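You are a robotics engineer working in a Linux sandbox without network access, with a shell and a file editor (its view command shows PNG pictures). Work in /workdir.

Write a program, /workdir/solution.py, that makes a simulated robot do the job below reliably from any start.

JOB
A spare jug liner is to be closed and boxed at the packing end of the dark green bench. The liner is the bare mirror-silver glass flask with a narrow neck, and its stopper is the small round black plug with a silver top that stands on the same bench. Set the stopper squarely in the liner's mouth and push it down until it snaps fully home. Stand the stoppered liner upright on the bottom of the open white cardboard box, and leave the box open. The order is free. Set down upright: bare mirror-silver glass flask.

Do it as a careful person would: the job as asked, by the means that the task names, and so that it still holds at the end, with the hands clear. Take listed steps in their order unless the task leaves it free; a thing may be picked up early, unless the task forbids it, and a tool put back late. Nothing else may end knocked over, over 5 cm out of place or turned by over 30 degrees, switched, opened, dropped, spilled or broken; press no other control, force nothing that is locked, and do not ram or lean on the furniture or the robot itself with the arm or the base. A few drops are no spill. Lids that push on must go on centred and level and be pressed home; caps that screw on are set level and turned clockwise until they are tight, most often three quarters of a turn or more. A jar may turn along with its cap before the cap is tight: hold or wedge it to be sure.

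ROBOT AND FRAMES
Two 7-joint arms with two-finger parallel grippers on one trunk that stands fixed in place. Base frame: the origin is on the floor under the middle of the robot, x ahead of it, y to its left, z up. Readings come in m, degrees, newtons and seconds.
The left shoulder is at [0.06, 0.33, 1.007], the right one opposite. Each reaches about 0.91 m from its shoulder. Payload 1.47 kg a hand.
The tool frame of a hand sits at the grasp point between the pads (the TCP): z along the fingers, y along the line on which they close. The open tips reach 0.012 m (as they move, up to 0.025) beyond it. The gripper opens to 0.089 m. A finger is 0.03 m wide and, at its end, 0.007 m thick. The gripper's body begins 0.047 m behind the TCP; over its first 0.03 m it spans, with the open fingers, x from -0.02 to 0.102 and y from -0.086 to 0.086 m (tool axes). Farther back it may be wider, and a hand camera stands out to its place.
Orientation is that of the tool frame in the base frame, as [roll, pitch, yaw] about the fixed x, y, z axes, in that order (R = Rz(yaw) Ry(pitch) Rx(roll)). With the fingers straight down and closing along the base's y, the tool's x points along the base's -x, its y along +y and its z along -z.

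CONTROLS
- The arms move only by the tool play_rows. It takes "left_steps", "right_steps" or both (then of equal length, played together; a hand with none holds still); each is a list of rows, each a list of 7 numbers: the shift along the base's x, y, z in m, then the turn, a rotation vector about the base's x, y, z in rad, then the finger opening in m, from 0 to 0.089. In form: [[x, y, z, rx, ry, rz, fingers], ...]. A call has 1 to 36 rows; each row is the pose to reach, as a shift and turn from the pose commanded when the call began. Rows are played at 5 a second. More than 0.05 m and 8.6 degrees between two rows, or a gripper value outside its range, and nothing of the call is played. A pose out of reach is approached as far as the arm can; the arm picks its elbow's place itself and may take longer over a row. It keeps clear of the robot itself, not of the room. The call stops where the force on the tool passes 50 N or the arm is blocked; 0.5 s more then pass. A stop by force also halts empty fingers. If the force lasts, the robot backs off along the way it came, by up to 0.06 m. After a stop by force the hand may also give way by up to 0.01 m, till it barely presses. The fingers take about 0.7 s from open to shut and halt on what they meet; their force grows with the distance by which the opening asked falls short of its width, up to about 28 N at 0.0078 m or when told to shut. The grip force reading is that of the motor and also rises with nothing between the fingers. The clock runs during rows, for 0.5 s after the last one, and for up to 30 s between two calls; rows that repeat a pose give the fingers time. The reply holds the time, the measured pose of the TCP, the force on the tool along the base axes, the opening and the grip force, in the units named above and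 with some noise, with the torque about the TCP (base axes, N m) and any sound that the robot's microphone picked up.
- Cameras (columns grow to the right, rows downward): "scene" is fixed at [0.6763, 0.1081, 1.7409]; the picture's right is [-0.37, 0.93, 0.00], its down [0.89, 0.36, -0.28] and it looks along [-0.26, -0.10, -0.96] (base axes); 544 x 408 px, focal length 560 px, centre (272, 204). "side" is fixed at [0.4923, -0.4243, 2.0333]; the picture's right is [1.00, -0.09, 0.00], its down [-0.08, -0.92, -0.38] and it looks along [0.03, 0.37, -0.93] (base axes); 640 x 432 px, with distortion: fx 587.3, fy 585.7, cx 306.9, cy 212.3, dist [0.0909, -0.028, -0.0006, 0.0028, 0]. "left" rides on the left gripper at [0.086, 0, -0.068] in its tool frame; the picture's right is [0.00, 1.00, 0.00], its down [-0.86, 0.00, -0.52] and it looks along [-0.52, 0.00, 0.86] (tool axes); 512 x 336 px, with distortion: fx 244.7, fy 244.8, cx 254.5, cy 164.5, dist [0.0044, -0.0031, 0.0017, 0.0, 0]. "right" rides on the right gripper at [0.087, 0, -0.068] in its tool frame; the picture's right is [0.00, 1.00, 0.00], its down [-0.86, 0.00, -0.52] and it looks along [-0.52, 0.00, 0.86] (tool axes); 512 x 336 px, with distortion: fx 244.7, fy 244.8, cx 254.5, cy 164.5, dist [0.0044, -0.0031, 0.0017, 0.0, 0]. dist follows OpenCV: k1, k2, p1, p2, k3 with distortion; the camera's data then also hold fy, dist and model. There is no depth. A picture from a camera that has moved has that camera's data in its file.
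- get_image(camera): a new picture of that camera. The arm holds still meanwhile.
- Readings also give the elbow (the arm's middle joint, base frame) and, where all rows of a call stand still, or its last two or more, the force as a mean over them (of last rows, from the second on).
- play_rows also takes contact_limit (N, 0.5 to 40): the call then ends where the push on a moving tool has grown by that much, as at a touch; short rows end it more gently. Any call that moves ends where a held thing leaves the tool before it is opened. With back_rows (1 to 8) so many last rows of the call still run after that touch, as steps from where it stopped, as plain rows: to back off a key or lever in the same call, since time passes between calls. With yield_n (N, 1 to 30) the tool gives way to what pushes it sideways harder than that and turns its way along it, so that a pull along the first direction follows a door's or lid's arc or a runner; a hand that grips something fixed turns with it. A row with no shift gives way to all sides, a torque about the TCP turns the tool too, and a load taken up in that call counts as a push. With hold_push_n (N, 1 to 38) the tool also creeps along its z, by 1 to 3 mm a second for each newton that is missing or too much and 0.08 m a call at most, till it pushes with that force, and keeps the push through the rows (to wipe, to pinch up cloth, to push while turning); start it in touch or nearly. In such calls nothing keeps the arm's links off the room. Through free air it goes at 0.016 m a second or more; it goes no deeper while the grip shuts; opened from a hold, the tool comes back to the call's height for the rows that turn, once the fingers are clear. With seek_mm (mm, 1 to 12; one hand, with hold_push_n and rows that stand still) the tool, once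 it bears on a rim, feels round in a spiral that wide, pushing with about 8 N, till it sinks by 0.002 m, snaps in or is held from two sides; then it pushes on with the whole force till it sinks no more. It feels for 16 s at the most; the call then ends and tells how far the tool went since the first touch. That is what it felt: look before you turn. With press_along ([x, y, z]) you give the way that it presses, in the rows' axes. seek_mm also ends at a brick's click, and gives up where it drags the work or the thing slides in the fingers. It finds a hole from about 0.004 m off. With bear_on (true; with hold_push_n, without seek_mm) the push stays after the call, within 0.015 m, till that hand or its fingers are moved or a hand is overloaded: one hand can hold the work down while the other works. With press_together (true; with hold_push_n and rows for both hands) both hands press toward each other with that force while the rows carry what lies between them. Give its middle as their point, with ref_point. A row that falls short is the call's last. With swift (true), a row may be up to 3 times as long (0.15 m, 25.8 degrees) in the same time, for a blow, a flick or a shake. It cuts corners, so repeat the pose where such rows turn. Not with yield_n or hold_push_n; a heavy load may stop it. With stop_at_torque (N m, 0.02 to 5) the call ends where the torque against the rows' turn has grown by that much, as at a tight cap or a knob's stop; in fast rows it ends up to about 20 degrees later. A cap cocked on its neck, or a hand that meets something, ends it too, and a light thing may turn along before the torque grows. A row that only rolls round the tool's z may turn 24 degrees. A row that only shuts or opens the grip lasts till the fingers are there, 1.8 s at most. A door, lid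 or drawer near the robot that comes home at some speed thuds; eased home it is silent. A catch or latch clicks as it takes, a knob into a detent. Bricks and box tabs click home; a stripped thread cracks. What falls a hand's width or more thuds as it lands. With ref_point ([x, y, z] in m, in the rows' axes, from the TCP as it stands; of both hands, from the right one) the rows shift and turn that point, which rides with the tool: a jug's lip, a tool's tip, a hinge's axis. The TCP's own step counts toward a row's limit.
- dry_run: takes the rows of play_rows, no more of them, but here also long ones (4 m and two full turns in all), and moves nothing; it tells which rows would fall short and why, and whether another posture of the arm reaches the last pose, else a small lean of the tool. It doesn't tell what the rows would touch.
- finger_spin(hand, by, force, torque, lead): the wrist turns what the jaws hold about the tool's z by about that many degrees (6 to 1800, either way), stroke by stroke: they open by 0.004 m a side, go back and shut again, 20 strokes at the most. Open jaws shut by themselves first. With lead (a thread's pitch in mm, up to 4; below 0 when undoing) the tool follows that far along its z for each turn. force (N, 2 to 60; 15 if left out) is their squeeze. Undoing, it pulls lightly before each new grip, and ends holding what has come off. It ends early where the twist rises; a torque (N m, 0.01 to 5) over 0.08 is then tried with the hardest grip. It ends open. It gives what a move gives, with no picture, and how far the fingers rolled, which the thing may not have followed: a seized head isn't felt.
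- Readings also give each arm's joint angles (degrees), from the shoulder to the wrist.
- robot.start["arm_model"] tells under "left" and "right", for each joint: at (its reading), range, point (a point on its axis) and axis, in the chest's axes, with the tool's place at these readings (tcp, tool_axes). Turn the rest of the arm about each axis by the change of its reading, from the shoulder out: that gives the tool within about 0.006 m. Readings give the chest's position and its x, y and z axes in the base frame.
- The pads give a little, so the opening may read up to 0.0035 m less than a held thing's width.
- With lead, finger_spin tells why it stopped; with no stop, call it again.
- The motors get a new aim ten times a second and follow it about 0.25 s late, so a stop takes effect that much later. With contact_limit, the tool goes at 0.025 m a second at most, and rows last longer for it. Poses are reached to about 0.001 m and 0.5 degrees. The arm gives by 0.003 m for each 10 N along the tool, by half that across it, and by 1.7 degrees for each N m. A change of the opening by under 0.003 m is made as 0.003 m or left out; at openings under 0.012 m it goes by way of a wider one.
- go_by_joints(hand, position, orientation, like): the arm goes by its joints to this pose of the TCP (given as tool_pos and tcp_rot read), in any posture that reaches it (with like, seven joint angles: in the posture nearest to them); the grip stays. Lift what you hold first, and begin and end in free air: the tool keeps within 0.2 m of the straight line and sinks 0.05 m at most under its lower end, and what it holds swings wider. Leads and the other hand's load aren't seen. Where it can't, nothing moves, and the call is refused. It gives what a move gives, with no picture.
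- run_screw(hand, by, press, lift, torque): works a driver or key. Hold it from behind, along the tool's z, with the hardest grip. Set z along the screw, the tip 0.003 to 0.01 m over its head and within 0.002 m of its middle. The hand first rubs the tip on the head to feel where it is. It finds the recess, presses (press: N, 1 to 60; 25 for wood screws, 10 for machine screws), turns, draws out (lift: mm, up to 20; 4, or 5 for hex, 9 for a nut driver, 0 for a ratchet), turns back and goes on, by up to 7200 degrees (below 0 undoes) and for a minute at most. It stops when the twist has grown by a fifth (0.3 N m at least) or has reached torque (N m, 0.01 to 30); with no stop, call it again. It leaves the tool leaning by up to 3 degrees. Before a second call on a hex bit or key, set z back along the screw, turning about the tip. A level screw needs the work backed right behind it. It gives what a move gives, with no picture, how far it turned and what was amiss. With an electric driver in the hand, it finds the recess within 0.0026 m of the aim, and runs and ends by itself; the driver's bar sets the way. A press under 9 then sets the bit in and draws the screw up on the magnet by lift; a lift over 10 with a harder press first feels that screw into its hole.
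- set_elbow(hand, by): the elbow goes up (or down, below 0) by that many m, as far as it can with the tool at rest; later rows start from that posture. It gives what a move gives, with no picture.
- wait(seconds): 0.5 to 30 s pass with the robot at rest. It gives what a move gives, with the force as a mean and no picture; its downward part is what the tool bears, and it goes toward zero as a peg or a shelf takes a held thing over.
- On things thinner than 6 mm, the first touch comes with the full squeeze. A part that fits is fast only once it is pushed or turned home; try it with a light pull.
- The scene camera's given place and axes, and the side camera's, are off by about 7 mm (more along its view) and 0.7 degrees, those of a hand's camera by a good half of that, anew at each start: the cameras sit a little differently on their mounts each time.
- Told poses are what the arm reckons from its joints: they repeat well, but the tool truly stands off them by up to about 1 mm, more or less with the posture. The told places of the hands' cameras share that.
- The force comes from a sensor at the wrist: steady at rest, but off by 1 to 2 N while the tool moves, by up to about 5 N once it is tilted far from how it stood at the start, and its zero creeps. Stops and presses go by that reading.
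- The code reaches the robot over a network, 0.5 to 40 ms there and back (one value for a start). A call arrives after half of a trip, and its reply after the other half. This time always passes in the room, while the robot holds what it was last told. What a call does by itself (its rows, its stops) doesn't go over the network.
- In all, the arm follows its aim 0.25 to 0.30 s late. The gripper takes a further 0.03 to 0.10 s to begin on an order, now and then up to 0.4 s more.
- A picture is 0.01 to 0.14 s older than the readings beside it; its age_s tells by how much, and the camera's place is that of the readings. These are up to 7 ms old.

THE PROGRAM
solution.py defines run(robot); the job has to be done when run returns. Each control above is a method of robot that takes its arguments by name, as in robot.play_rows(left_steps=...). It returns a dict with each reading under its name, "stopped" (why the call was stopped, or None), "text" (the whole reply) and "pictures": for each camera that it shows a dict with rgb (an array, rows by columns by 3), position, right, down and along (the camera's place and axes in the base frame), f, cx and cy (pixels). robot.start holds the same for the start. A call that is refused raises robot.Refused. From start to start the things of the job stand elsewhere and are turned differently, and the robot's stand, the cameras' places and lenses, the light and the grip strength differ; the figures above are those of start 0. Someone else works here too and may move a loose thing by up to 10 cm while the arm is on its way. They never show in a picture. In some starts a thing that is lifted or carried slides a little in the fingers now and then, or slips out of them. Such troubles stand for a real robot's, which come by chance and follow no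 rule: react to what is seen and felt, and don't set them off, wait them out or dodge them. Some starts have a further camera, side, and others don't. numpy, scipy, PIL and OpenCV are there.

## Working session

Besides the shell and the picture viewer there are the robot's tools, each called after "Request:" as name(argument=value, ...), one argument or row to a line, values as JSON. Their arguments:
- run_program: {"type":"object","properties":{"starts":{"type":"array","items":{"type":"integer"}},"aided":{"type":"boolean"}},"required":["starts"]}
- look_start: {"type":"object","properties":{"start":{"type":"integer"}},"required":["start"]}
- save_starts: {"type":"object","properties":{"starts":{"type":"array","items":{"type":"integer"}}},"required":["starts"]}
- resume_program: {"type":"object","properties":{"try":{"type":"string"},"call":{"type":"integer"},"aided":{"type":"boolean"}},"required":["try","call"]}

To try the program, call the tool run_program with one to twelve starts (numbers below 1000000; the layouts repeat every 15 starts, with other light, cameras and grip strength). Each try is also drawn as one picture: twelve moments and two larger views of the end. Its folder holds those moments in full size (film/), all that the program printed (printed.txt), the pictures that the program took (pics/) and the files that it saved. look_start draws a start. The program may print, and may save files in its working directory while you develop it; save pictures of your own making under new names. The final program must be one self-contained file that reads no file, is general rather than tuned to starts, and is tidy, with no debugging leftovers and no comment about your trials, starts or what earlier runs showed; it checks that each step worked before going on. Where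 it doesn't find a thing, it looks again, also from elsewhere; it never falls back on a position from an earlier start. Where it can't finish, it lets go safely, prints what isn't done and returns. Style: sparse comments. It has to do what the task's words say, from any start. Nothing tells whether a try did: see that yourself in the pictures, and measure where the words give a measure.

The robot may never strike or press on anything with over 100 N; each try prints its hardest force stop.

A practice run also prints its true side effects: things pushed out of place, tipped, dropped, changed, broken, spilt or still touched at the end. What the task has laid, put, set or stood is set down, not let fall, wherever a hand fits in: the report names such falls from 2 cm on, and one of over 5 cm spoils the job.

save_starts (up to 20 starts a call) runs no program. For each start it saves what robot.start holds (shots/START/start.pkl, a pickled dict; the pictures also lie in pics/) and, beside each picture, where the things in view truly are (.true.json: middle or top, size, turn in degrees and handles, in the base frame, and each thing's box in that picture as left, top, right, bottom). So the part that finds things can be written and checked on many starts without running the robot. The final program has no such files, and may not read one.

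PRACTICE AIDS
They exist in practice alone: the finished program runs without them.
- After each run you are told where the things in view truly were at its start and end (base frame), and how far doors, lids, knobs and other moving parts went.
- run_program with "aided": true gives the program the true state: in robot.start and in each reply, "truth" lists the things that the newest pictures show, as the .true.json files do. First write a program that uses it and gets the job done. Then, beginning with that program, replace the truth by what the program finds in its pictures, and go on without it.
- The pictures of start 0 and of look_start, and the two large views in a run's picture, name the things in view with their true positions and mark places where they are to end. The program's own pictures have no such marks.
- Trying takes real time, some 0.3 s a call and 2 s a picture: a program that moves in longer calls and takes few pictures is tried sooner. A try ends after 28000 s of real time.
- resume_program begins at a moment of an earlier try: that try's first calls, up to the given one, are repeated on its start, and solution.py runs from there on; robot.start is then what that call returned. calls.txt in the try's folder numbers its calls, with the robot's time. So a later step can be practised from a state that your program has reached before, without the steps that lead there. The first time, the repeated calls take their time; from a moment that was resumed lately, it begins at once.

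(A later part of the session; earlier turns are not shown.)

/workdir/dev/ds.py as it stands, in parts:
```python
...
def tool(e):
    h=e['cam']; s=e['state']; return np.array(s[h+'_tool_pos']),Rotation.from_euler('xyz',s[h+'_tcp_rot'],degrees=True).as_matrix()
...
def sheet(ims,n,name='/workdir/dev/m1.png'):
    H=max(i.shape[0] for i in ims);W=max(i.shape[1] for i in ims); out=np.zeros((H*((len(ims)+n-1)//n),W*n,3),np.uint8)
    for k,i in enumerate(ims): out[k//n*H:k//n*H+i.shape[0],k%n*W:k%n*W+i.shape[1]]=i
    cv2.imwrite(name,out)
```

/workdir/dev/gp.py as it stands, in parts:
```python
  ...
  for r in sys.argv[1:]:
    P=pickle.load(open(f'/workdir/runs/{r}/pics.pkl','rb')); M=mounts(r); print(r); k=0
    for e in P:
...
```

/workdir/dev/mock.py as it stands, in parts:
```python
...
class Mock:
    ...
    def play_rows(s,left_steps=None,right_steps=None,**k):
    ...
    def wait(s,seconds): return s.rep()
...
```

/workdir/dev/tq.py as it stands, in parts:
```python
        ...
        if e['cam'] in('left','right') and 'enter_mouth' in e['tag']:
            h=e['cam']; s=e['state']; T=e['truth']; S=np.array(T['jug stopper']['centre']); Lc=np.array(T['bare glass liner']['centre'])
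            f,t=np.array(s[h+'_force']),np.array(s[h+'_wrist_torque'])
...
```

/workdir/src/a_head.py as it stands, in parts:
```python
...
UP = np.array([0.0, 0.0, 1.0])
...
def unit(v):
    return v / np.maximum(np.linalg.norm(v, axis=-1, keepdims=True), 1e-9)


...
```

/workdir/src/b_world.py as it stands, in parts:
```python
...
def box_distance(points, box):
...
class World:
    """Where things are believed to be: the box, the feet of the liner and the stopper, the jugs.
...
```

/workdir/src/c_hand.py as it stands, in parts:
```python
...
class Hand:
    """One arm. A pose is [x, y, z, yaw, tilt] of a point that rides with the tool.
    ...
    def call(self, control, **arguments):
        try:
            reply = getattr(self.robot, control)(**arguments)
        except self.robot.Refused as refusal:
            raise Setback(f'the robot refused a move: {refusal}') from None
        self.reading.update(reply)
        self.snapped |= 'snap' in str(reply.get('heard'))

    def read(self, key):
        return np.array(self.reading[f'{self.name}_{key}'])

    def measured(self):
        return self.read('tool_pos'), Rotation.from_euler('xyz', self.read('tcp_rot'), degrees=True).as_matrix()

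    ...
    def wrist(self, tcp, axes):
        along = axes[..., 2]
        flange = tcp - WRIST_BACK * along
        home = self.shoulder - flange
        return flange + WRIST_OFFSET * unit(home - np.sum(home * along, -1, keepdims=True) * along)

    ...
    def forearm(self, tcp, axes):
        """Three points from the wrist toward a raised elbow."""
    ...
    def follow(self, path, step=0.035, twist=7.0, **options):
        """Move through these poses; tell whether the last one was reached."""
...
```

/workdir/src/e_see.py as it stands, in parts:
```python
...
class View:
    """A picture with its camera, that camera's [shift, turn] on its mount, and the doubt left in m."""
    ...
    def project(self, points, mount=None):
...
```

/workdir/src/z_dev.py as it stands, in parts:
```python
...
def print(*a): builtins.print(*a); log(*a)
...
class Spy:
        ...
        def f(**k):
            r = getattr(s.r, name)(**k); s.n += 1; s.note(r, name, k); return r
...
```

```bash
cd /workdir/dev; cat > lie.py <<'E'
from ds import *
ims=[]
for r in sys.argv[1:]:
    P=pickle.load(open(f'/workdir/runs/{r}/pics.pkl','rb'))
    out=[]
    for e in P:
        L=e['truth']['bare glass liner']
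        if L['tilt']>60:
            v=View(e['pic'],np.zeros(6),0.01); c=v.project(np.array([L['centre']]))[0]; d=np.linalg.norm(v.position-L['centre'])
            h,w=v.valid.shape
            if 30<c[0]<w-30 and 30<c[1]<h-30:
                s=int(e['pic']['f']*0.24/d); im=cv2.resize(cv2.getRectSubPix(e['pic']['rgb'][:,:,::-1].copy(),(s,s),tuple(map(float,c))),(300,300),interpolation=cv2.INTER_CUBIC)
                q=v.project(np.array([L['centre']])+[0,0.1,0])[0]; q=(q-c)*300/s+150
                cv2.circle(im,tuple(q.astype(int).tolist()),4,(0,0,255),-1); cv2.putText(im,f"{e['n']} {e['cam']}",(3,14),0,.5,(0,255,255)); out.append(im)
    ims+=out[:4]; print(L)
sheet(ims,4)
E
python lie.py 015_start23 015_start25 011_start3
```

```text
{'name': 'bare glass liner', 'centre': [0.596, 0.007, 0.796], 'size': [0.1, 0.1, 0.151], 'yaw': -167.0, 'tilt': 90, 'foot_top_z': [0.731, 0.862]}
{'name': 'bare glass liner', 'centre': [0.58, -0.005, 0.796], 'size': [0.1, 0.1, 0.151], 'yaw': 176.0, 'tilt': 90, 'foot_top_z': [0.731, 0.862]}
{'name': 'bare glass liner', 'centre': [0.565, -0.004, 0.796], 'size': [0.1, 0.1, 0.151], 'yaw': 175.0, 'tilt': 90, 'foot_top_z': [0.731, 0.862]}
```

View /workdir/dev/m1.png

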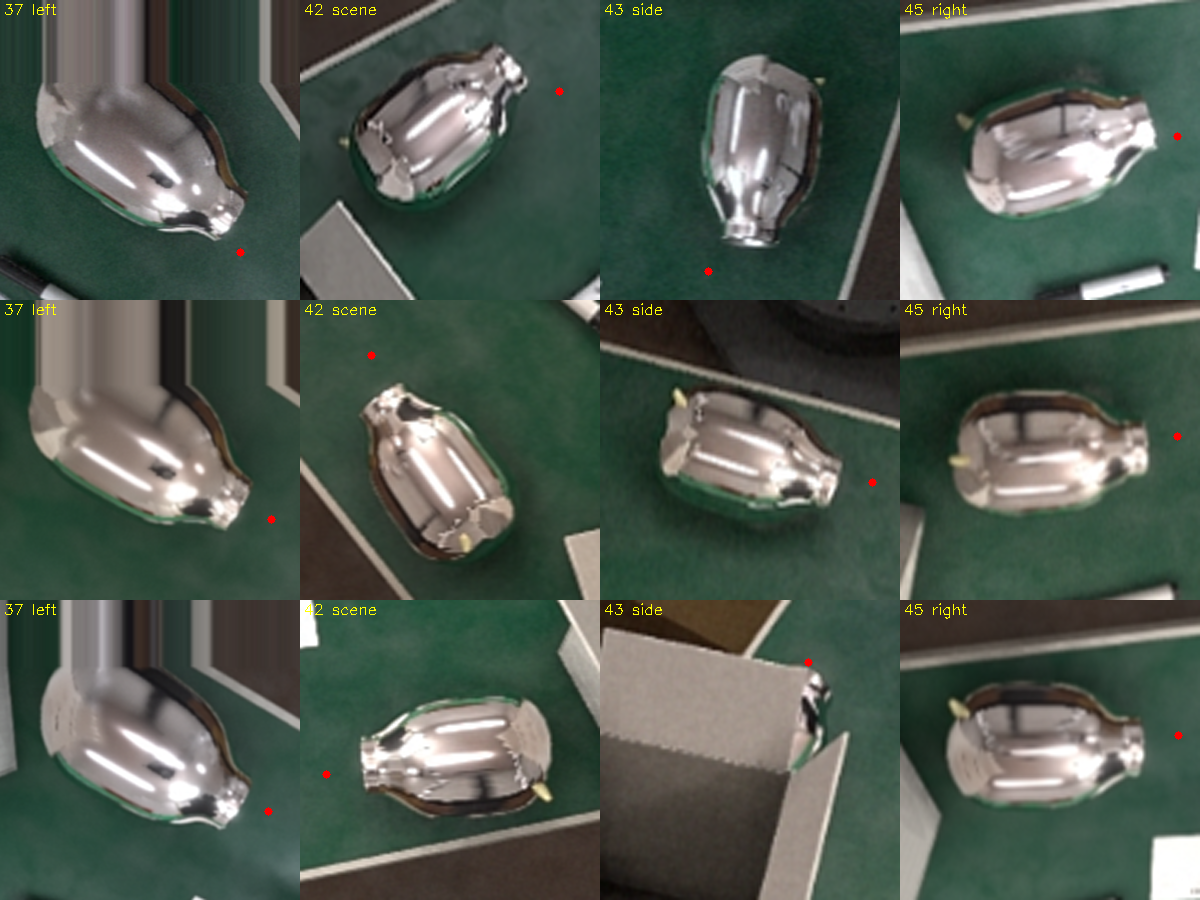

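```bash
cd /workdir; sed -n 20,27p runs/015_start23/calls.txt; cat > solution.py <<'E'
import numpy as np
def run(robot):
    def show(tag, r):
        L=[t for t in r.get('truth',[]) if t['name']=='bare glass liner']
        print(tag, r['t'],r['left_tool_pos'],r['left_force'],[(t['centre'],t['tilt']) for t in L],r.get('heard'))
    for tag,d,n in (('up',[0,0,0.02],2),('-y',[0,-0.02,0],2),('+y',[0,0.02,0],10),('down',[0,0,-0.02],5)):
        for k in range(n):
            show(tag, robot.play_rows(left_steps=[[*d,0,0,0,0.089]]))
E
```

```text
20 37.7 s play_rows
21 37.8 s get_image
22 41.9 s play_rows
23 41.9 s get_image
24 46.1 s play_rows
25 46.1 s get_image
26 48.5 s play_rows
27 48.6 s get_image
```

Request:
resume_program(
  try="015_start23",
  call=25,
  aided=true,
)

```text
start 23: the program ran to its end; ended at 62 s after 19 calls; force stops 0; side effects: none; picture: runs/016_start23/film.png
truly, at the start (base frame, m): bare glass liner middle [0.583, 0.077, 0.825], turned 167.0 degrees; gift box top [0.729, -0.223, 0.753], turned 99.0 degrees; jug box back flap middle [0.641, -0.237, 1.002], turned to 25.0 degrees (shut -90.0, open 35.0); jug box right flap middle [0.711, -0.108, 0.993], turned to 40.0 degrees (shut -90.0, open 40.0); jug stopper middle [0.6, 0.24, 0.777], turned -90.0 degrees; jug box left flap middle [0.747, -0.338, 0.993], turned to 40.0 degrees (shut -90.0, open 40.0)
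truly, at the end (base frame, m): bare glass liner middle [0.583, 0.077, 0.825], turned 167.0 degrees; gift box top [0.729, -0.223, 0.753], turned 99.0 degrees; jug stopper middle [0.6, 0.24, 0.777], turned -90.0 degrees; silicone seal ring middle [0.748, 0.381, 0.922], turned -127.0 degrees; vacuum jug middle [0.743, 0.366, 0.852], turned 70.0 degrees; vacuum jug's liner middle [0.748, 0.381, 0.844], turned -127.0 degrees; leak test card middle [0.73, 0.2, 0.75], turned -93.0 degrees; jug base middle [0.748, 0.381, 0.759], turned 70.0 degrees; silicone seal ring middle [0.699, 0.528, 0.923], turned 50.0 degrees; vacuum jug middle [0.708, 0.515, 0.852], turned 125.0 degrees; packing paper middle [0.664, 0.49, 0.75], its own corners [[0.514, 0.67, 0.75], [0.514, 0.31, 0.75], [0.814, 0.31, 0.75], [0.814, 0.67, 0.75]], 100% lying open; vacuum jug's liner middle [0.699, 0.528, 0.845], turned 50.0 degrees; marker pen middle [0.77, 0.04, 0.759], turned -80.0 degrees; jug base middle [0.698, 0.528, 0.759], turned 125.0 degrees; jug box back flap middle [0.641, -0.237, 1.002], turned to 25.0 degrees (shut -90.0, open 35.0); silicone seal ring middle [0.935, 0.42, 0.925], turned 172.0 degrees
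truly, parts that move: jug box back flap turns from -90 (shut) to 35 (open) degrees: 25 at the start, 25 to 25 on the way, 25 at the end; jug box right flap turns from -90 (shut) to 40 (open) degrees: 40 at the start, 40 to 40 on the way, 40 at the end; jug box left flap turns from -90 (shut) to 40 (open) degrees: 40 at the start, 40 to 40 on the way, 40 at the end; jug box front flap turns from -90 (shut) to 35 (open) degrees: 35 at the start, 35 to 35 on the way, 35 at the end
up 46.9 [0.5988, 0.0965, 1.0011] [0.5, -0.1, -0.1] [([0.583, 0.077, 0.825], 0)] None
up 47.8 [0.5992, 0.0965, 1.0211] [-0.5, -0.2, -0.6] [([0.583, 0.077, 0.825], 0)] None
-y 48.8 [0.5993, 0.0758, 1.0213] [0.0, -0.1, -0.1] [([0.583, 0.077, 0.825], 0)] None
-y 49.7 [0.5989, 0.0564, 1.0213] [0.1, -0.2, -0.4] [([0.583, 0.077, 0.825], 0)] None
+y 50.7 [0.5992, 0.0762, 1.0208] [0.0, -0.1, -0.3] [([0.583, 0.077, 0.825], 0)] None
+y 51.5 [0.5988, 0.0958, 1.0208] [0.1, -0.4, -0.1] [([0.583, 0.077, 0.825], 0)] None
+y 52.3 [0.5987, 0.1161, 1.0217] [-0.1, 0.0, -0.2] [([0.583, 0.077, 0.825], 0)] None
+y 53.2 [0.5988, 0.1365, 1.0216] [0.1, 0.1, -0.5] [([0.583, 0.077, 0.825], 0)] None
+y 54.0 [0.5989, 0.1552, 1.0212] [-0.2, -0.4, -0.2] [([0.583, 0.077, 0.825], 0)] None
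+y 54.8 [0.5989, 0.1757, 1.0213] [0.0, -0.2, -0.4] [([0.583, 0.077, 0.825], 0)] None
+y 55.6 [0.5993, 0.1959, 1.0211] [-0.3, -0.4, -0.1] [([0.583, 0.077, 0.825], 0)] None
+y 56.4 [0.5989, 0.2158, 1.0209] [-0.1, -0.2, 0.0] [([0.583, 0.077, 0.825], 0)] None
+y 57.2 [0.5993, 0.2361, 1.0211] [-0.1, -0.5, -0.2] [([0.583, 0.077, 0.825], 0)] None
+y 58.0 [0.5989, 0.256, 1.021] [0.1, 0.5, -0.3] [([0.583, 0.077, 0.825], 0)] None
down 58.8 [0.5993, 0.2565, 1.0019] [-0.2, -0.4, -0.2] [([0.583, 0.077, 0.825], 0)] None
down 59.6 [0.5992, 0.2564, 0.9815] [0.0, -0.4, 0.1] [([0.583, 0.077, 0.825], 0)] None
down 60.4 [0.5999, 0.2562, 0.962] [0.1, 0.2, 0.1] [([0.583, 0.077, 0.825], 0)] None
down 61.2 [0.5998, 0.2561, 0.942] [-0.3, -0.1, -0.3] [([0.583, 0.077, 0.825], 0)] None
down 62.0 [0.5991, 0.2565, 0.9217] [0.0, -0.1, 0.0] [([0.583, 0.077, 0.825], 0)] None
```

```bash
cd /workdir; cat > solution.py <<'E'
import numpy as np
def run(robot):
    def show(tag, r):
        L=[t for t in r.get('truth',[]) if t['name']=='bare glass liner']
        print(tag, r['t'],r['left_tool_pos'],r['left_force'],[(t['centre'],t['tilt']) for t in L],r.get('heard'))
        return L and L[0]['tilt']>3
    for tag,d,n in (('-y',[0,-0.02,0],2),('down',[0,0,-0.005],8)):
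        for k in range(n):
            if show(tag, robot.play_rows(left_steps=[[*d,0,0,0,0.089]])): 
                show('w', robot.wait(seconds=1)); return
E
```

```text
(no output)
```

Request:
resume_program(
  try="015_start23",
  call=25,
  aided=true,
)

```text
start 23: the program ran to its end; ended at 52 s after 7 calls; force stops 0; side effects: liner tipped; picture: runs/017_start23/film.png
truly, at the start (base frame, m): bare glass liner middle [0.583, 0.077, 0.825], turned 167.0 degrees; gift box top [0.729, -0.223, 0.753], turned 99.0 degrees; jug box back flap middle [0.641, -0.237, 1.002], turned to 25.0 degrees (shut -90.0, open 35.0); jug box right flap middle [0.711, -0.108, 0.993], turned to 40.0 degrees (shut -90.0, open 40.0); jug stopper middle [0.6, 0.24, 0.777], turned -90.0 degrees; jug box left flap middle [0.747, -0.338, 0.993], turned to 40.0 degrees (shut -90.0, open 40.0)
truly, at the end (base frame, m): bare glass liner middle [0.596, 0.007, 0.796], turned -167.0 degrees; gift box top [0.729, -0.223, 0.753], turned 99.0 degrees; jug box right flap middle [0.711, -0.108, 0.993], turned to 40.0 degrees (shut -90.0, open 40.0); jug stopper middle [0.6, 0.24, 0.777], turned -90.0 degrees; marker pen middle [0.77, 0.04, 0.759], turned -80.0 degrees; leak test card middle [0.73, 0.2, 0.75], turned -93.0 degrees; jug box back flap middle [0.641, -0.237, 1.002], turned to 25.0 degrees (shut -90.0, open 35.0); jug box middle [0.729, -0.223, 0.859], turned 99.0 degrees; jug box front flap middle [0.822, -0.208, 0.998], turned to 35.0 degrees (shut -90.0, open 35.0); silicone seal ring middle [0.748, 0.381, 0.922], turned -127.0 degrees; vacuum jug middle [0.743, 0.366, 0.852], turned 70.0 degrees; vacuum jug's liner middle [0.748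, 0.381, 0.844], turned -127.0 degrees; jug base middle [0.748, 0.381, 0.759], turned 70.0 degrees; jug box left flap middle [0.747, -0.338, 0.993], turned to 40.0 degrees (shut -90.0, open 40.0)
truly, parts that move: jug box back flap turns from -90 (shut) to 35 (open) degrees: 25 at the start, 25 to 25 on the way, 25 at the end; jug box right flap turns from -90 (shut) to 40 (open) degrees: 40 at the start, 40 to 40 on the way, 40 at the end; jug box left flap turns from -90 (shut) to 40 (open) degrees: 40 at the start, 40 to 40 on the way, 40 at the end; jug box front flap turns from -90 (shut) to 35 (open) degrees: 35 at the start, 35 to 35 on the way, 35 at the end
-y 46.9 [0.5995, 0.0769, 0.9816] [0.6, 0.1, 0.1] [([0.583, 0.077, 0.825], 0)] None
-y 47.7 [0.5992, 0.0567, 0.9808] [0.1, 0.3, -0.2] [([0.583, 0.077, 0.825], 0)] None
down 48.5 [0.5989, 0.0563, 0.9766] [0.0, 0.2, -0.1] [([0.583, 0.077, 0.825], 0)] None
down 49.3 [0.599, 0.0563, 0.9715] [0.4, -0.3, 0.1] [([0.583, 0.077, 0.825], 0)] None
down 50.1 [0.599, 0.0562, 0.9663] [0.4, 0.0, -0.3] [([0.583, 0.077, 0.825], 0)] None
down 50.9 [0.5992, 0.0564, 0.9617] [0.2, 0.2, 0.0] [([0.588, 0.061, 0.826], 12)] None
w 52.5 [0.599, 0.0563, 0.9617] [0.0, 0.0, 0.2] [([0.596, 0.007, 0.796], 90)] None
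```

```bash
cd /workdir; grep -v "search\|find_jugs" runs/015_start20/log.txt | cut -c1-170 | sed -n 5,75p
```

```text
[18] fit ('Box', array([  0.5506,  -0.2265, 118.6656,  40.7298,  34.39  ,  40.0838,  28.7222]), 0.6)
[18] plan_transfer ('right', array([  0.552 ,   0.14  ,   0.796 , -36.3101,  18.    ]), np.float64(0.0252))
[18] plan_view [   0.4896    0.0162    0.9719 -240.9023  -15.    ]
[21] fit ('Round', array([ 0.5118, -0.0189,  0.7492]), 0.84)
[21] locate (array([ 0.5119, -0.019 ,  0.75  ]), array([ 0.    ,  0.0001, -0.0008,  0.    , -0.    , -0.    ]))
[21] plan_view [   0.525     0.0032    0.9988 -120.4684    0.    ]
[23] fit ('Round', array([ 0.5061, -0.0234,  0.7497]), 0.88)
[23] locate (array([ 0.5104, -0.0225,  0.7501]), array([ 0.0027, -0.0019, -0.0016,  0.0013,  0.0019,  0.0002]))
[23] plan_view [  0.4908  -0.0057   0.9989 -40.6777   0.    ]
[25] fit ('Round', array([ 0.51  , -0.0224,  0.7502]), 0.88)
[25] locate (array([ 0.5103, -0.0225,  0.75  ]), array([ 0.0028, -0.0018, -0.0016,  0.0014,  0.0017,  0.0003]))
[25] plan_transfer ('right', array([  0.552 ,   0.14  ,   0.796 , -36.3101,  18.    ]), np.float64(0.0273))
[25] plan_view [  0.5775   0.1245   0.8711 -31.3101   0.    ]
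[27] fit ('Round', array([0.5502, 0.14  , 0.75  ]), 0.8)
[27] locate (array([0.5502, 0.14  , 0.75  ]), array([ 0.0029, -0.0018, -0.0017,  0.0017,  0.0014,  0.0002]))
[27] plan_transfer ('right', array([  0.5502,   0.14  ,   0.796 , -36.2014,  18.    ]), np.float64(0.0273))
ODD 28 50.2 jug box [0.549, -0.223, 0.859] [0.573, -0.216, 0.859] tilt 0 yaw -61.0 -64.0 L [0.33, 0.3298, 1.1498] [0.33, 0.3298, 1.1498] R [0.5775, 0.1243, 0.8706] [0.549
[29] fit ('Round', array([0.55  , 0.14  , 0.7503]), 0.77)
[29] locate (array([0.5501, 0.1399, 0.7501]), array([ 0.0029, -0.0018, -0.0016,  0.0016,  0.0013, -0.0001]))
[33] fit ('Round', array([-0.001 , -0.0002,  0.0001, 18.0849]), 0.8)
[35] take 0.36000000000000004
[35] plan_end [  0.5103  -0.0225   0.888  -45.6728  18.1091]
[35] plan_view [  0.4982  -0.0123   1.0039 -40.6728   0.    ]
[37] fit ('Round', array([-0.0009,  0.0003, -0.0002, 18.1091]), 0.79)
[37] fit ('Round', array([ 0.5113, -0.0231,  0.7494]), 0.9)
[37] locate (array([ 0.5112, -0.0229,  0.75  ]), array([ 0.003 , -0.0019, -0.0015,  0.0012,  0.0008, -0.0006]))
[37] plan_end [  0.5112  -0.0229   0.888  -45.7616  18.1091]
ODD 38 64.9 jug stopper [0.505, -0.018, 1.03] [0.513, -0.024, 0.948] tilt 2 yaw -96.0 -102.0 L [0.3301, 0.3296, 1.1498] [0.33, 0.3298, 1.1498] R [0.5095, -0.0224, 1.0482]
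[39] fit ('Round', array([ 0.0001,  0.0002, -0.0074, 18.1089]), 0.63)
[39] fit ('Round', array([ 0.0061, -0.0016, -0.0187,  1.8771]), 0.21)
[39] fit ('Round', array([-0.0029,  0.0003, -0.0015,  5.1127]), 0.43)
[39] fit ('Round', array([ 0.0079, -0.0015, -0.0143,  8.1971]), 0.33)
[39] fit ('Round', array([-0.0004, -0.    , -0.0079, 15.9419]), 0.75)
[39] fit ('Round', array([-0.0004, -0.    , -0.0078, 16.2146]), 0.73)
[39] fit ('Round', array([-0.0004,  0.    , -0.0077, 16.6957]), 0.77)
[39] fit ('Round', array([ 0.0042,  0.    , -0.0103, 19.3804]), 0.52)
[39] fit ('Round', array([ 0.0024,  0.0004, -0.009 , 23.0876]), 0.4)
[39] fit ('Round', array([ 0.0075, -0.0016, -0.0028, 27.5463]), 0.44)
[39] fit ('Round', array([ 0.002 ,  0.0003,  0.0044, 29.4078]), 0.46)
[39] fit ('Round', array([ 0.0094,  0.0002,  0.0012, 33.3923]), 0.47)
[41] fit ('Round', array([-0.0001, -0.0001, -0.0072, 16.6957]), 0.72)
[41] fit ('Round', array([ 0.0048,  0.0022, -0.0194,  1.0006]), 0.35)
[41] fit ('Round', array([-0.0026,  0.    , -0.001 ,  5.1183]), 0.37)
[41] fit ('Round', array([ 0.0093, -0.0019, -0.0151,  7.2952]), 0.33)
[41] fit ('Round', array([ 0.0024, -0.0005, -0.0093, 13.612 ]), 0.55)
[41] fit ('Round', array([ 0.0001, -0.0001, -0.0076, 15.8119]), 0.71)
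[41] fit ('Round', array([-0.0001, -0.0001, -0.0073, 16.5954]), 0.73)
[41] fit ('Round', array([ 0.0039, -0.0001, -0.01  , 20.3702]), 0.49)
[41] fit ('Round', array([ 0.0048, -0.0001, -0.0106, 22.3586]), 0.5)
[41] fit ('Round', array([ 0.0079,  0.0001, -0.0121, 25.936 ]), 0.44)
[41] fit ('Round', array([ 0.0079,  0.0001, -0.0121, 26.1556]), 0.41)
[41] fit ('Round', array([-0.006 ,  0.0019, -0.0187, 31.0269]), 0.34)
   call 44 72.1 play_rows None stopped in row 10 (right hand): the force on the tool changed by as much as was asked; the commanded pose now 
[44] touch_down 0.01258096621621052
   call 50 79.0 play_rows snap None
[51] press True
[53] plan_transfer ('right', array([   0.5114,   -0.0226,    0.934 , -210.7437,  -10.    ]), np.float64(0.0124))
[53] plan_view [  0.5313  -0.2085   1.1802 -43.0915   0.    ]
[55] fit ('Box', array([  0.5735,  -0.2167, 115.4682,  41.0824,  35.9582,  40.2558,  24.0649]), 0.67)
[55] plan_transfer ('left', array([  0.5114,  -0.0226,   0.934 , 162.0043, -26.    ]), np.float64(0.012))
[56] plan_view [  0.4872  -0.0599   1.0656 237.0043   0.    ]
[59] fit ('Round', array([ 0.5111, -0.0243,  0.8908]), 0.87)
[59] locate (array([ 0.5105, -0.0251,  0.8881]), array([ 0.    , -0.0004,  0.0026,  0.    , -0.0001, -0.0001]))
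[59] plan_view [  0.4915  -0.0073   1.0184 136.751    0.    ]
[61] fit ('Round', array([ 0.5094, -0.0228,  0.8877]), 0.91)
[61] locate (array([ 0.5109, -0.0236,  0.8881]), array([-0.0004, -0.0015,  0.0016,  0.0006, -0.0004, -0.0001]))
[61] plan_view [ 0.5397  0.0206  1.0266 56.8992  0.    ]
[63] fit ('Round', array([ 0.5111, -0.0231,  0.886 ]), 0.8)
[63] locate (array([ 0.5109, -0.0235,  0.8881]), array([-0.0005, -0.0013,  0.0008,  0.0005, -0.0005, -0.0001]))
[63] plan_view [  0.4832  -0.1978   1.1771 -11.7927  30.    ]
[65] fit ('Box', array([  0.5735,  -0.2177, 115.8084,  40.6376,  36.6889,  40.555 ,  22.3665]), 0.75)
```

View /workdir/runs/015_start20/film.png

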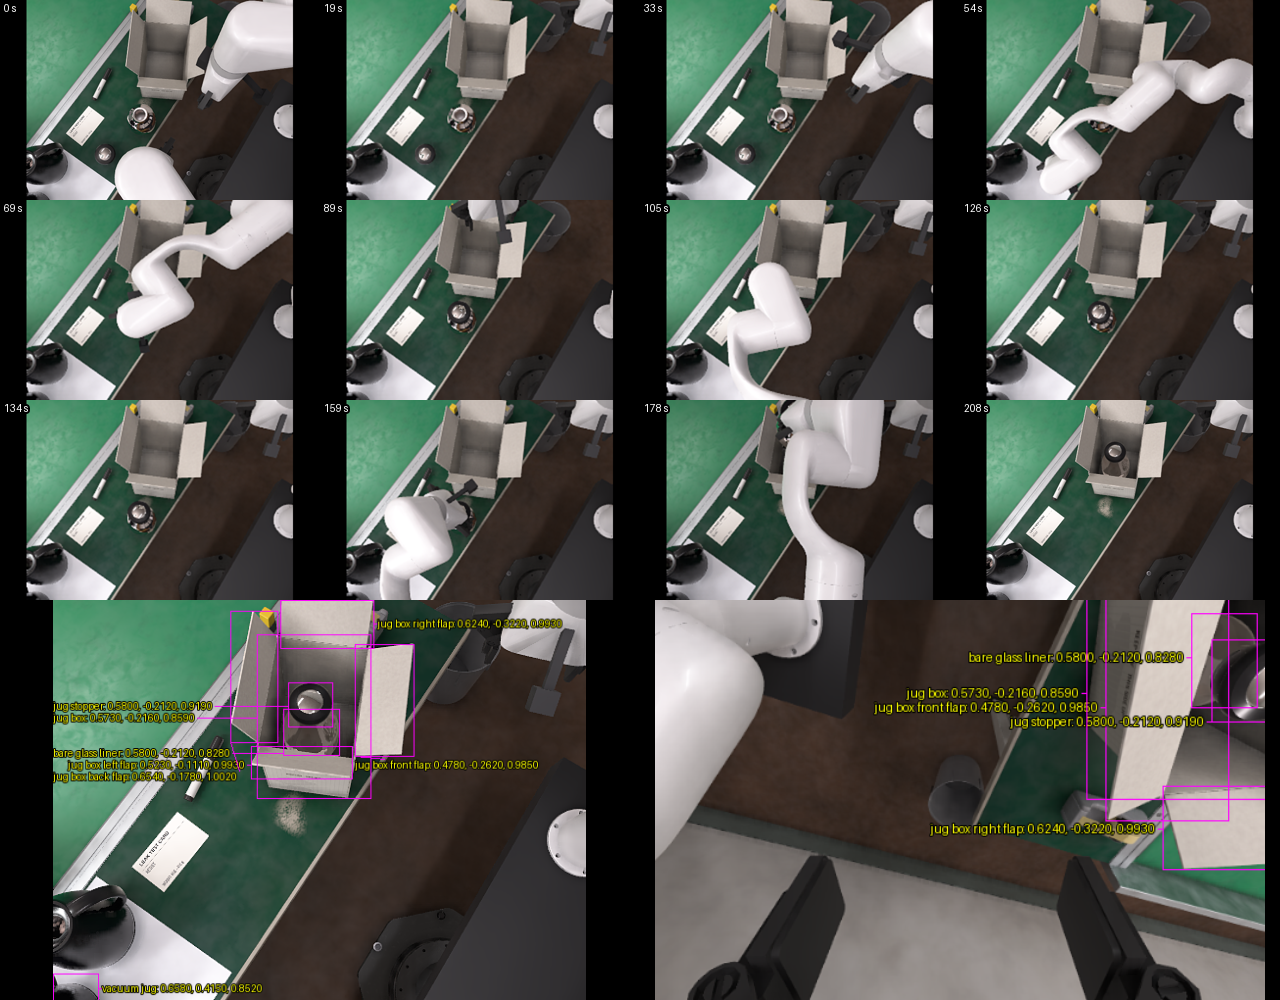

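```bash
cd /workdir/dev; grep -n "Setback" -B8 ../runs/015_start20/log.txt | cut -c1-200 | tail -12; cat > elb.py <<'E'
from ds import *
np.set_printoptions(precision=3,suppress=True,linewidth=200)
class Rb: pass
for r in sys.argv[1:]:
    P=pickle.load(open(f'/workdir/runs/{r}/pics.pkl','rb')); print(r)
    rb=Rb(); rb.start=pickle.load(open(f'/workdir/shots/{int(r.split("start")[-1])%15}/start.pkl','rb'))
    for e in P:
        h=e['cam']
        if h in('left','right') and e['n']>18:
            H=Hand(rb,h,World()); p,R=tool(e); f=H.forearm(p[None],R[None])[0]; el=f[0]+2*(f[2]-f[0]); a=np.array(e['state'][h+'_elbow'])
            w=f[0]; ax=unit(w-H.shoulder); u=unit(UP-ax[2]*ax); s=np.cross(ax,u); d=a-H.shoulder
            print(e['n'],h[0],e['tag'][-22:],'tcp',p,'elbow',a,'model',el,'swivel',np.degrees(np.arctan2(d@s,d@u)).round(),'j',np.round(e['state'][h+'_joint angles']).astype(int))
E
python elb.py 015_start20 015_start21 | cut -c1-200
```

```text
74-[61] locate (array([ 0.5109, -0.0236,  0.8881]), array([-0.0004, -0.0015,  0.0016,  0.0006, -0.0004, -0.0001]))
75-[61] plan_view [ 0.5397  0.0206  1.0266 56.8992  0.    ]
76-[63] fit ('Round', array([ 0.5111, -0.0231,  0.886 ]), 0.8)
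77-[63] locate (array([ 0.5109, -0.0235,  0.8881]), array([-0.0005, -0.0013,  0.0008,  0.0005, -0.0005, -0.0001]))
78-[63] plan_view [  0.4832  -0.1978   1.1771 -11.7927  30.    ]
79-[65] fit ('Box', array([  0.5735,  -0.2177, 115.8084,  40.6376,  36.6889,  40.555 ,  22.3665]), 0.75)
80-[65] plan_transfer ('right', array([   0.5109,   -0.0235,    0.9341, -195.7919,  -26.    ]), np.float64(0.0109))
81-[65] plan_view [   0.483    -0.0129    1.0092 -200.7919    0.    ]
82:Setback: the right hand was stopped on its way (None).
015_start20
21 r are/walk_round/look_at tcp [0.489 0.017 0.972] elbow [ 0.218 -0.277  1.253] model [ 0.159 -0.226  1.268] swivel 25.0 j [  4  27  51  91 -35  81 123]
23 r are/walk_round/look_at tcp [0.525 0.003 0.999] elbow [ 0.264 -0.332  1.224] model [ 0.179 -0.245  1.266] swivel 44.0 j [-15  39  73  85 -38  84  -1]
25 r are/walk_round/look_at tcp [ 0.491 -0.005  0.999] elbow [ 0.277 -0.373  1.206] model [ 0.151 -0.262  1.282] swivel 56.0 j [-25  47  90  93 -47  88 -72]
27 r take/look_at tcp [0.578 0.124 0.871] elbow [ 0.318 -0.214  1.098] model [ 0.257 -0.157  1.148] swivel 63.0 j [ 14  68  66  53 -58  86 -87]
29 r work/close_liner tcp [0.55  0.14  0.846] elbow [ 0.305 -0.198  1.113] model [ 0.221 -0.135  1.164] swivel 55.0 j [ 19  64  61  64 -70  85 -69]
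33 r close_liner/take tcp [0.55  0.14  0.796] elbow [ 0.311 -0.196  1.095] model [ 0.228 -0.128  1.146] swivel 54.0 j [ 19  67  58  66 -72  80 -67]
37 r rk/close_liner/look_at tcp [ 0.509 -0.022  1.048] elbow [ 0.267 -0.363  1.219] model [ 0.157 -0.264  1.28 ] swivel 55.0 j [-24  44  89  84 -44  93 -78]
39 r lose_liner/enter_mouth tcp [ 0.512 -0.023  0.975] elbow [ 0.258 -0.344  1.229] model [ 0.147 -0.249  1.28 ] swivel 44.0 j [-19  39  81  97 -56  86 -64]
41 r lose_liner/enter_mouth tcp [ 0.511 -0.023  0.962] elbow [ 0.261 -0.348  1.226] model [ 0.149 -0.248  1.279] swivel 45.0 j [-20  40  81  99 -56  84 -63]
55 r re/inspect_box/look_at tcp [ 0.531 -0.209  1.18 ] elbow [ 0.217 -0.418  1.244] model [ 0.141 -0.309  1.293] swivel 60.0 j [-46  38 102  71 -41 111 -96]
59 l are/walk_round/look_at tcp [ 0.487 -0.06   1.065] elbow [0.197 0.246 1.258] model [0.176 0.225 1.26 ] swivel -13.0 j [ 23  23  26  73 -10  86 105]
61 l are/walk_round/look_at tcp [ 0.492 -0.007  1.018] elbow [0.183 0.287 1.275] model [0.156 0.255 1.279] swivel -13.0 j [  4  17  40  91 -12  76   2]
63 l are/walk_round/look_at tcp [0.54  0.021 1.026] elbow [0.221 0.305 1.256] model [0.18  0.252 1.268] swivel -24.0 j [ -6  26  51  83 -20  81 -78]
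65 l re/inspect_box/look_at tcp [ 0.483 -0.198  1.177] elbow [0.201 0.188 1.227] model [0.155 0.169 1.239] swivel -35.0 j [  34   35   48   51  -51   86 -124]
74 l limited/survey/look_at tcp [0.564 0.226 1.155] elbow [0.166 0.321 1.285] model [0.164 0.309 1.285] swivel -5.0 j [  -5   11   20   73   -4   96 -132]
76 l limited/survey/look_at tcp [0.458 0.063 1.155] elbow [0.118 0.298 1.297] model [0.115 0.293 1.297] swivel -2.0 j [   6    3   30   83   -2   94 -133]
79 r limited/survey/look_at tcp [0.48  0.002 1.154] elbow [ 0.237 -0.303  1.245] model [ 0.158 -0.248  1.276] swivel 49.0 j [  -8   34   81   64  -38  107 -112]
81 r limited/survey/look_at tcp [ 0.52  -0.188  1.155] elbow [ 0.186 -0.404  1.266] model [ 0.124 -0.308  1.297] swivel 43.0 j [ -51   29   97   81  -33  102 -109]
84 l re/inspect_box/look_at tcp [ 0.483 -0.198  1.176] elbow [0.202 0.189 1.227] model [0.153 0.17  1.24 ] swivel -35.0 j [  33   35   50   52  -53   86 -123]
86 l take/look_at tcp [0.518 0.006 1.009] elbow [0.209 0.302 1.263] model [0.169 0.253 1.273] swivel -21.0 j [ -5  23  50  88 -18  77 -56]
88 l work/box_liner tcp [ 0.51  -0.024  0.984] elbow [0.215 0.34  1.261] model [0.174 0.273 1.276] swivel -23.0 j [-21  25  59 100   4  58 -75]
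92 l box_liner/take tcp [ 0.511 -0.023  0.935] elbow [0.23  0.342 1.251] model [0.186 0.267 1.269] swivel -24.0 j [-19  28  57 105   2  52 -76]
97 l run/work/box_liner tcp [ 0.563 -0.196  1.195] elbow [0.217 0.184 1.214] model [0.187 0.167 1.221] swivel -30.0 j [ 34  38  38  45 -45  74  51]
104 l run/run/work tcp [ 0.58  -0.212  1.057] elbow [0.241 0.158 1.169] model [0.211 0.139 1.179] swivel -32.0 j [ 37  48  35  45 -46  74  51]
015_start21
21 l are/walk_round/look_at tcp [ 0.598 -0.004  0.981] elbow [0.229 0.213 1.222] model [0.234 0.222 1.223] swivel 5.0 j [ 36  34  -7  68   4  78 115]
23 l are/walk_round/look_at tcp [0.576 0.041 0.982] elbow [0.207 0.254 1.254] model [0.204 0.249 1.255] swivel -2.0 j [26 24  4 83 -2 73 -4]
25 l are/walk_round/look_at tcp [0.624 0.04  0.982] elbow [0.258 0.26  1.218] model [0.244 0.235 1.221] swivel -13.0 j [  15   35   19   67  -11   79 -121]
27 l take/look_at tcp [0.581 0.25  0.871] elbow [0.197 0.331 1.271] model [0.194 0.31  1.272] swivel -6.0 j [  -6   18   16  112   -6   52 -142]
29 l work/close_liner tcp [0.55  0.24  0.847] elbow [0.185 0.328 1.277] model [0.181 0.308 1.278] swivel -5.0 j [  -6   15   17  120   -6   46 -141]
33 l close_liner/take tcp [0.55  0.24  0.796] elbow [0.212 0.329 1.263] model [0.207 0.303 1.264] swivel -6.0 j [  -5   21   16  122   -9   39 -139]
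37 l rk/close_liner/look_at tcp [0.612 0.04  1.004] elbow [0.248 0.264 1.228] model [0.234 0.238 1.231] swivel -14.0 j [  14   32   21   68  -12   81 -100]
39 l lose_liner/enter_mouth tcp [0.601 0.029 0.974] elbow [0.244 0.263 1.232] model [0.228 0.237 1.235] swivel -12.0 j [ 14  31  21  75 -11  76 -94]
41 l lose_liner/enter_mouth tcp [0.601 0.029 0.955] elbow [0.245 0.264 1.23 ] model [0.229 0.236 1.233] swivel -12.0 j [ 14  32  21  78 -11  73 -94]
58 r are/walk_round/look_at tcp [0.588 0.05  1.018] elbow [ 0.259 -0.212  1.194] model [ 0.246 -0.196  1.197] swivel 15.0 j [ 26  41  19  51 -12  89 102]
60 r are/walk_round/look_at tcp [0.58  0.015 1.019] elbow [ 0.255 -0.259  1.221] model [ 0.224 -0.221  1.23 ] swivel 24.0 j [ 11  36  36  65 -20  85   5]
62 r are/walk_round/look_at tcp [0.612 0.004 1.018] elbow [ 0.284 -0.256  1.188] model [ 0.252 -0.215  1.204] swivel 37.0 j [  9  45  45  53 -29  91 -75]
64 r re/inspect_box/look_at tcp [ 0.584 -0.147  1.151] elbow [ 0.229 -0.322  1.252] model [ 0.207 -0.279  1.261] swivel 29.0 j [-11  27  49  58 -21 103 -86]
66 r take/look_at tcp [ 0.594 -0.002  1.009] elbow [ 0.268 -0.272  1.212] model [ 0.232 -0.225  1.226] swivel 30.0 j [  6  39  43  64 -25  86 -34]
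68 r work/box_liner tcp [0.599 0.026 0.984] elbow [ 0.254 -0.288  1.229] model [ 0.215 -0.235  1.242] swivel 25.0 j [  2  34  42  79 -20  66 -14]
72 r box_liner/take tcp [0.599 0.027 0.934] elbow [ 0.262 -0.289  1.222] model [ 0.221 -0.231  1.237] swivel 25.0 j [  2  36  41  85 -22  59 -14]
76 r run/work/box_liner tcp [ 0.616 -0.218  1.197] elbow [ 0.229 -0.342  1.252] model [ 0.22  -0.311  1.257] swivel 25.0 j [-16  26  41  50 -10 101 -48]
83 r run/run/work tcp [ 0.618 -0.217  1.058] elbow [ 0.186 -0.354  1.276] model [ 0.179 -0.315  1.279] swivel 13.0 j [-27  17  42  87  -3  74 -53]
```

```bash
cd /workdir; python - <<'E'
import pickle,numpy as np
s=pickle.load(open('shots/0/start.pkl','rb'))
for k,v in s['arm_model']['right'].items(): print(k,np.round(v,3).tolist())
E
sed -n '25,29p;65,69p' runs/015_start20/calls.txt; ls runs/015_start20/film
cat src/a_head.py src/b_world.py src/c_hand.py > solution.py; cat >> solution.py <<'E'
def run(robot):
    h=Hand(robot,'right',World()); h.pose=np.array([0.4908,-0.0057,0.9989,-40.68,0])
    def show(tag):
        r=h.reading; p,R=h.measured(); w=h.wrist(p,R); ax=unit(w-h.shoulder); u=unit(UP-ax[2]*ax); s=np.cross(ax,u); d=h.read('elbow')-h.shoulder
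        print(tag,r['t'],p,h.read('elbow'),round(np.degrees(np.arctan2(d@s,d@u))),h.read('joint angles'),[t['centre'] for t in r.get('truth',[]) if t['name']=='jug box'],r['stopped'])
    show('start')
    h.call('set_elbow',hand='right',by=0.2); show('elbow'); print(h.reading['text'][:300])
    for p in ([0.5775,0.1245,0.8711,-31.3,0],[0.55,0.14,0.846,-36.2,18],[0.4908,-0.0057,1.05,-40.68,0],[0.4908,-0.0057,1.05,-240,0],[0.4908,-0.0057,1.05,-40,0],[0.33,-0.33,1.15,-70,0]):
        h.follow(np.array(p)); show('mv')
E
```

```text
at [60.5, -22.6, -21.47, 112.2, -8.11, 89.05, -139.29]
range [[-175.0, 175.0], [-116.0, 118.0], [-175.0, 175.0], [-3.0, 181.0], [-175.0, 175.0], [-95.0, 178.0], [-175.0, 175.0]]
point [[0.06, -0.33, 0.0], [0.06, -0.33, 0.0], [0.005, -0.428, 0.27], [0.044, -0.398, 0.289], [0.311, -0.182, 0.36], [0.311, -0.182, 0.36], [0.369, -0.133, 0.263]]
axis [[0.0, 0.0, 1.0], [-0.87, 0.492, 0.0], [-0.189, -0.334, 0.923], [-0.644, 0.752, 0.141], [0.758, 0.652, -0.018], [-0.652, 0.758, -0.0], [-0.001, -0.001, -1.0]]
25 45.8 s get_image
26 48.4 s play_rows
27 48.4 s get_image
28 50.2 s play_rows
29 50.2 s get_image
65 112.5 s get_image
66 116.7 s play_rows
67 117.8 s wait
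68 118.9 s wait
69 123.1 s play_rows
00_0s.png
01_19s.png
02_33s.png
03_54s.png
04_69s.png
05_89s.png
06_105s.png
07_126s.png
08_134s.png
09_159s.png
10_178s.png
11_208s.pngTraceback (most recent call last):
  File "<stdin>", line 3, in <module>
    return _wrapfunc(a, 'round', decimals=decimals, out=out)
    return _wrapit(obj, method, *args, **kwds)
    result = getattr(arr, method)(*args, **kwds)
numpy._core._exceptions._UFuncOutputCastingError: Cannot cast ufunc 'multiply' output from dtype('float64') to dtype('bool') with casting rule 'same_kind'
```

Request:
resume_program(
  try="015_start20",
  call=25,
  aided=true,
)

```text
start 20: the program ran to its end; ended at 72 s after 9 calls; force stops 0; side effects: none; picture: runs/018_start20/film.png
truly, at the start (base frame, m): bare glass liner middle [0.511, -0.023, 0.825], turned -88.0 degrees; gift box top [0.549, -0.223, 0.753], turned -61.0 degrees; jug box left flap middle [0.493, -0.121, 0.993], turned to 40.0 degrees (shut -90.0, open 40.0); jug box front flap middle [0.466, -0.268, 0.998], turned to 35.0 degrees (shut -90.0, open 35.0); jug box back flap middle [0.627, -0.18, 1.002], turned to 25.0 degrees (shut -90.0, open 35.0); jug box right flap middle [0.605, -0.325, 0.993], turned to 40.0 degrees (shut -90.0, open 40.0); jug box middle [0.549, -0.223, 0.859], turned -61.0 degrees; jug stopper middle [0.55, 0.14, 0.777], turned -90.0 degrees; silicone seal ring middle [0.698, 0.281, 0.922], turned -127.0 degrees; vacuum jug middle [0.693, 0.266, 0.852], turned 70.0 degrees
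truly, at the end (base frame, m): bare glass liner middle [0.511, -0.023, 0.825], turned -88.0 degrees; gift box top [0.549, -0.223, 0.753], turned -61.0 degrees; jug box front flap middle [0.466, -0.268, 0.998], turned to 35.0 degrees (shut -90.0, open 35.0); jug box left flap middle [0.493, -0.121, 0.993], turned to 40.0 degrees (shut -90.0, open 40.0); jug box right flap middle [0.605, -0.325, 0.993], turned to 40.0 degrees (shut -90.0, open 40.0); jug box back flap middle [0.627, -0.18, 1.002], turned to 25.0 degrees (shut -90.0, open 35.0); jug box middle [0.549, -0.223, 0.859], turned -61.0 degrees; silicone seal ring middle [0.649, 0.428, 0.923], turned 50.0 degrees; silicone seal ring middle [0.698, 0.281, 0.922], turned -127.0 degrees; vacuum jug middle [0.658, 0.415, 0.852], turned 125.0 degrees
truly, parts that move: jug box left flap turns from -90 (shut) to 40 (open) degrees: 40 at the start, 40 to 40 on the way, 40 at the end; jug box front flap turns from -90 (shut) to 35 (open) degrees: 35 at the start, 35 to 35 on the way, 35 at the end; jug box back flap turns from -90 (shut) to 35 (open) degrees: 25 at the start, 25 to 25 on the way, 25 at the end; jug box right flap turns from -90 (shut) to 40 (open) degrees: 40 at the start, 40 to 40 on the way, 40 at the end
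start 45.8 [ 0.4907 -0.0056  0.9985] [ 0.277  -0.3729  1.2058] 56 [-24.9  47.3  90.   93.3 -47.2  87.6 -71.7] [[0.549, -0.223, 0.859]] None
elbow 47.4 [ 0.491  -0.0054  0.9984] [ 0.172 -0.287  1.279] 10 [  6.5  14.8  34.7  96.1  -8.7  71.9 -96.2] [[0.549, -0.223, 0.859]] None
t: 47.4
left_tool_pos: [0.3301, 0.3298, 1.1498]
left_tcp_rot: [180.0, 0.2, -110.2]
left_force: [0.0, 0.2, -0.2]
left_wrist_torque: [-0.02, 0.01, 0.01]
left_opening: 0.089
left_grip_force: 0.1
left_joint angles: [19.6, -38.2, -11.3, 119.0, -7.2, 98.6, -100.6]
left_elbow: [-0.0691, 0.3871, 1.269]
righ
mv 49.6 [0.5777 0.1243 0.8714] [ 0.2861 -0.186   1.1349] 27 [ 27.1  55.4  29.   54.  -24.1  75.9 -98. ] [] None
mv 51.3 [0.5502 0.1405 0.8471] [ 0.2531 -0.1611  1.1569] 19 [ 37.   50.1  20.6  66.7 -36.6  68.6 -78.6] [[0.549, -0.223, 0.859]] None
mv 53.9 [ 0.4904 -0.0055  1.0499] [ 0.165  -0.2821  1.2822] 8 [ 11.3  13.4  30.   88.6  -7.1  79.7 -97.5] [[0.549, -0.223, 0.859]] None
mv 61.2 [ 0.4913 -0.006   1.0504] [ 0.155 -0.27   1.283] 3 [26.6 12.2 11.7 88.4 -2.3 79.5 98.4] [[0.549, -0.223, 0.859]] None
mv 68.5 [ 0.4908 -0.0057  1.0506] [ 0.165  -0.2821  1.2819] 8 [ 11.8  13.3  29.2  88.5  -6.5  79.7 -98.7] [[0.549, -0.223, 0.859]] None
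mv 71.7 [ 0.3303 -0.3302  1.15  ] [-0.0731 -0.3151  1.2732] -4 [  -5.1  -36.9    3.   118.9    1.7   98.2 -112.7] [[0.549, -0.223, 0.859]] None
```

```bash
cd /workdir/dev; cat > elb2.py <<'E'
from ds import *
np.set_printoptions(precision=3,suppress=True,linewidth=200)
class Rb: pass
rb=Rb(); rb.start=pickle.load(open('/workdir/shots/5/start.pkl','rb'))
P=pickle.load(open('/workdir/runs/015_start20/pics.pkl','rb'))
for e in P:
    if e['n'] in (27,29,33):
        H=Hand(rb,'right',World()); p,R=tool(e); w=H.wrist(p,R); a=np.array(e['state']['right_elbow'])
        pts=np.linspace(w,a,9)
        print(e['n'],w,a)
        for b in ([0.549,-0.223,119,40,35,40,25],[0.573,-0.216,116,40,35,40,25]): print('  ',box_distance(pts,np.array(b)), box_distance(np.linspace(a,H.shoulder,3),np.array(b)))
        f=H.forearm(p[None],R[None])[0]; print('  model',box_distance(f,np.array([0.549,-0.223,119,40,35,40,25])))
E
python elb2.py; cd ..; python - <<'E'
import cv2
im=cv2.imread('/workdir/runs/015_start20/film/03_54s.png'); print(im.shape); cv2.imwrite('/workdir/dev/m1.png',cv2.resize(im,None,fx=1.5,fy=1.5))
E
```

```text
27 [0.521 0.073 1.117] [ 0.318 -0.214  1.098]
   [0.169 0.145 0.129 0.114 0.101 0.09  0.095 0.095 0.11 ] [0.11  0.227 0.368]
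   [0.17  0.151 0.133 0.117 0.102 0.099 0.104 0.111 0.133] [0.133 0.256 0.396]
  model [0.169 0.152 0.144]
29 [0.438 0.128 1.079] [ 0.305 -0.198  1.113]
   [0.226 0.201 0.176 0.153 0.131 0.116 0.116 0.122 0.129] [0.129 0.232 0.368]
   [0.233 0.206 0.18  0.155 0.135 0.129 0.136 0.136 0.15 ] [0.15  0.26  0.396]
  model [0.226 0.203 0.186]
33 [0.44  0.127 1.03 ] [ 0.311 -0.196  1.095]
   [0.217 0.19  0.164 0.138 0.114 0.096 0.096 0.105 0.113] [0.113 0.228 0.368]
   [0.225 0.196 0.168 0.141 0.118 0.11  0.118 0.12  0.135] [0.135 0.256 0.396]
  model [0.217 0.191 0.171]
(400, 640, 3)
```

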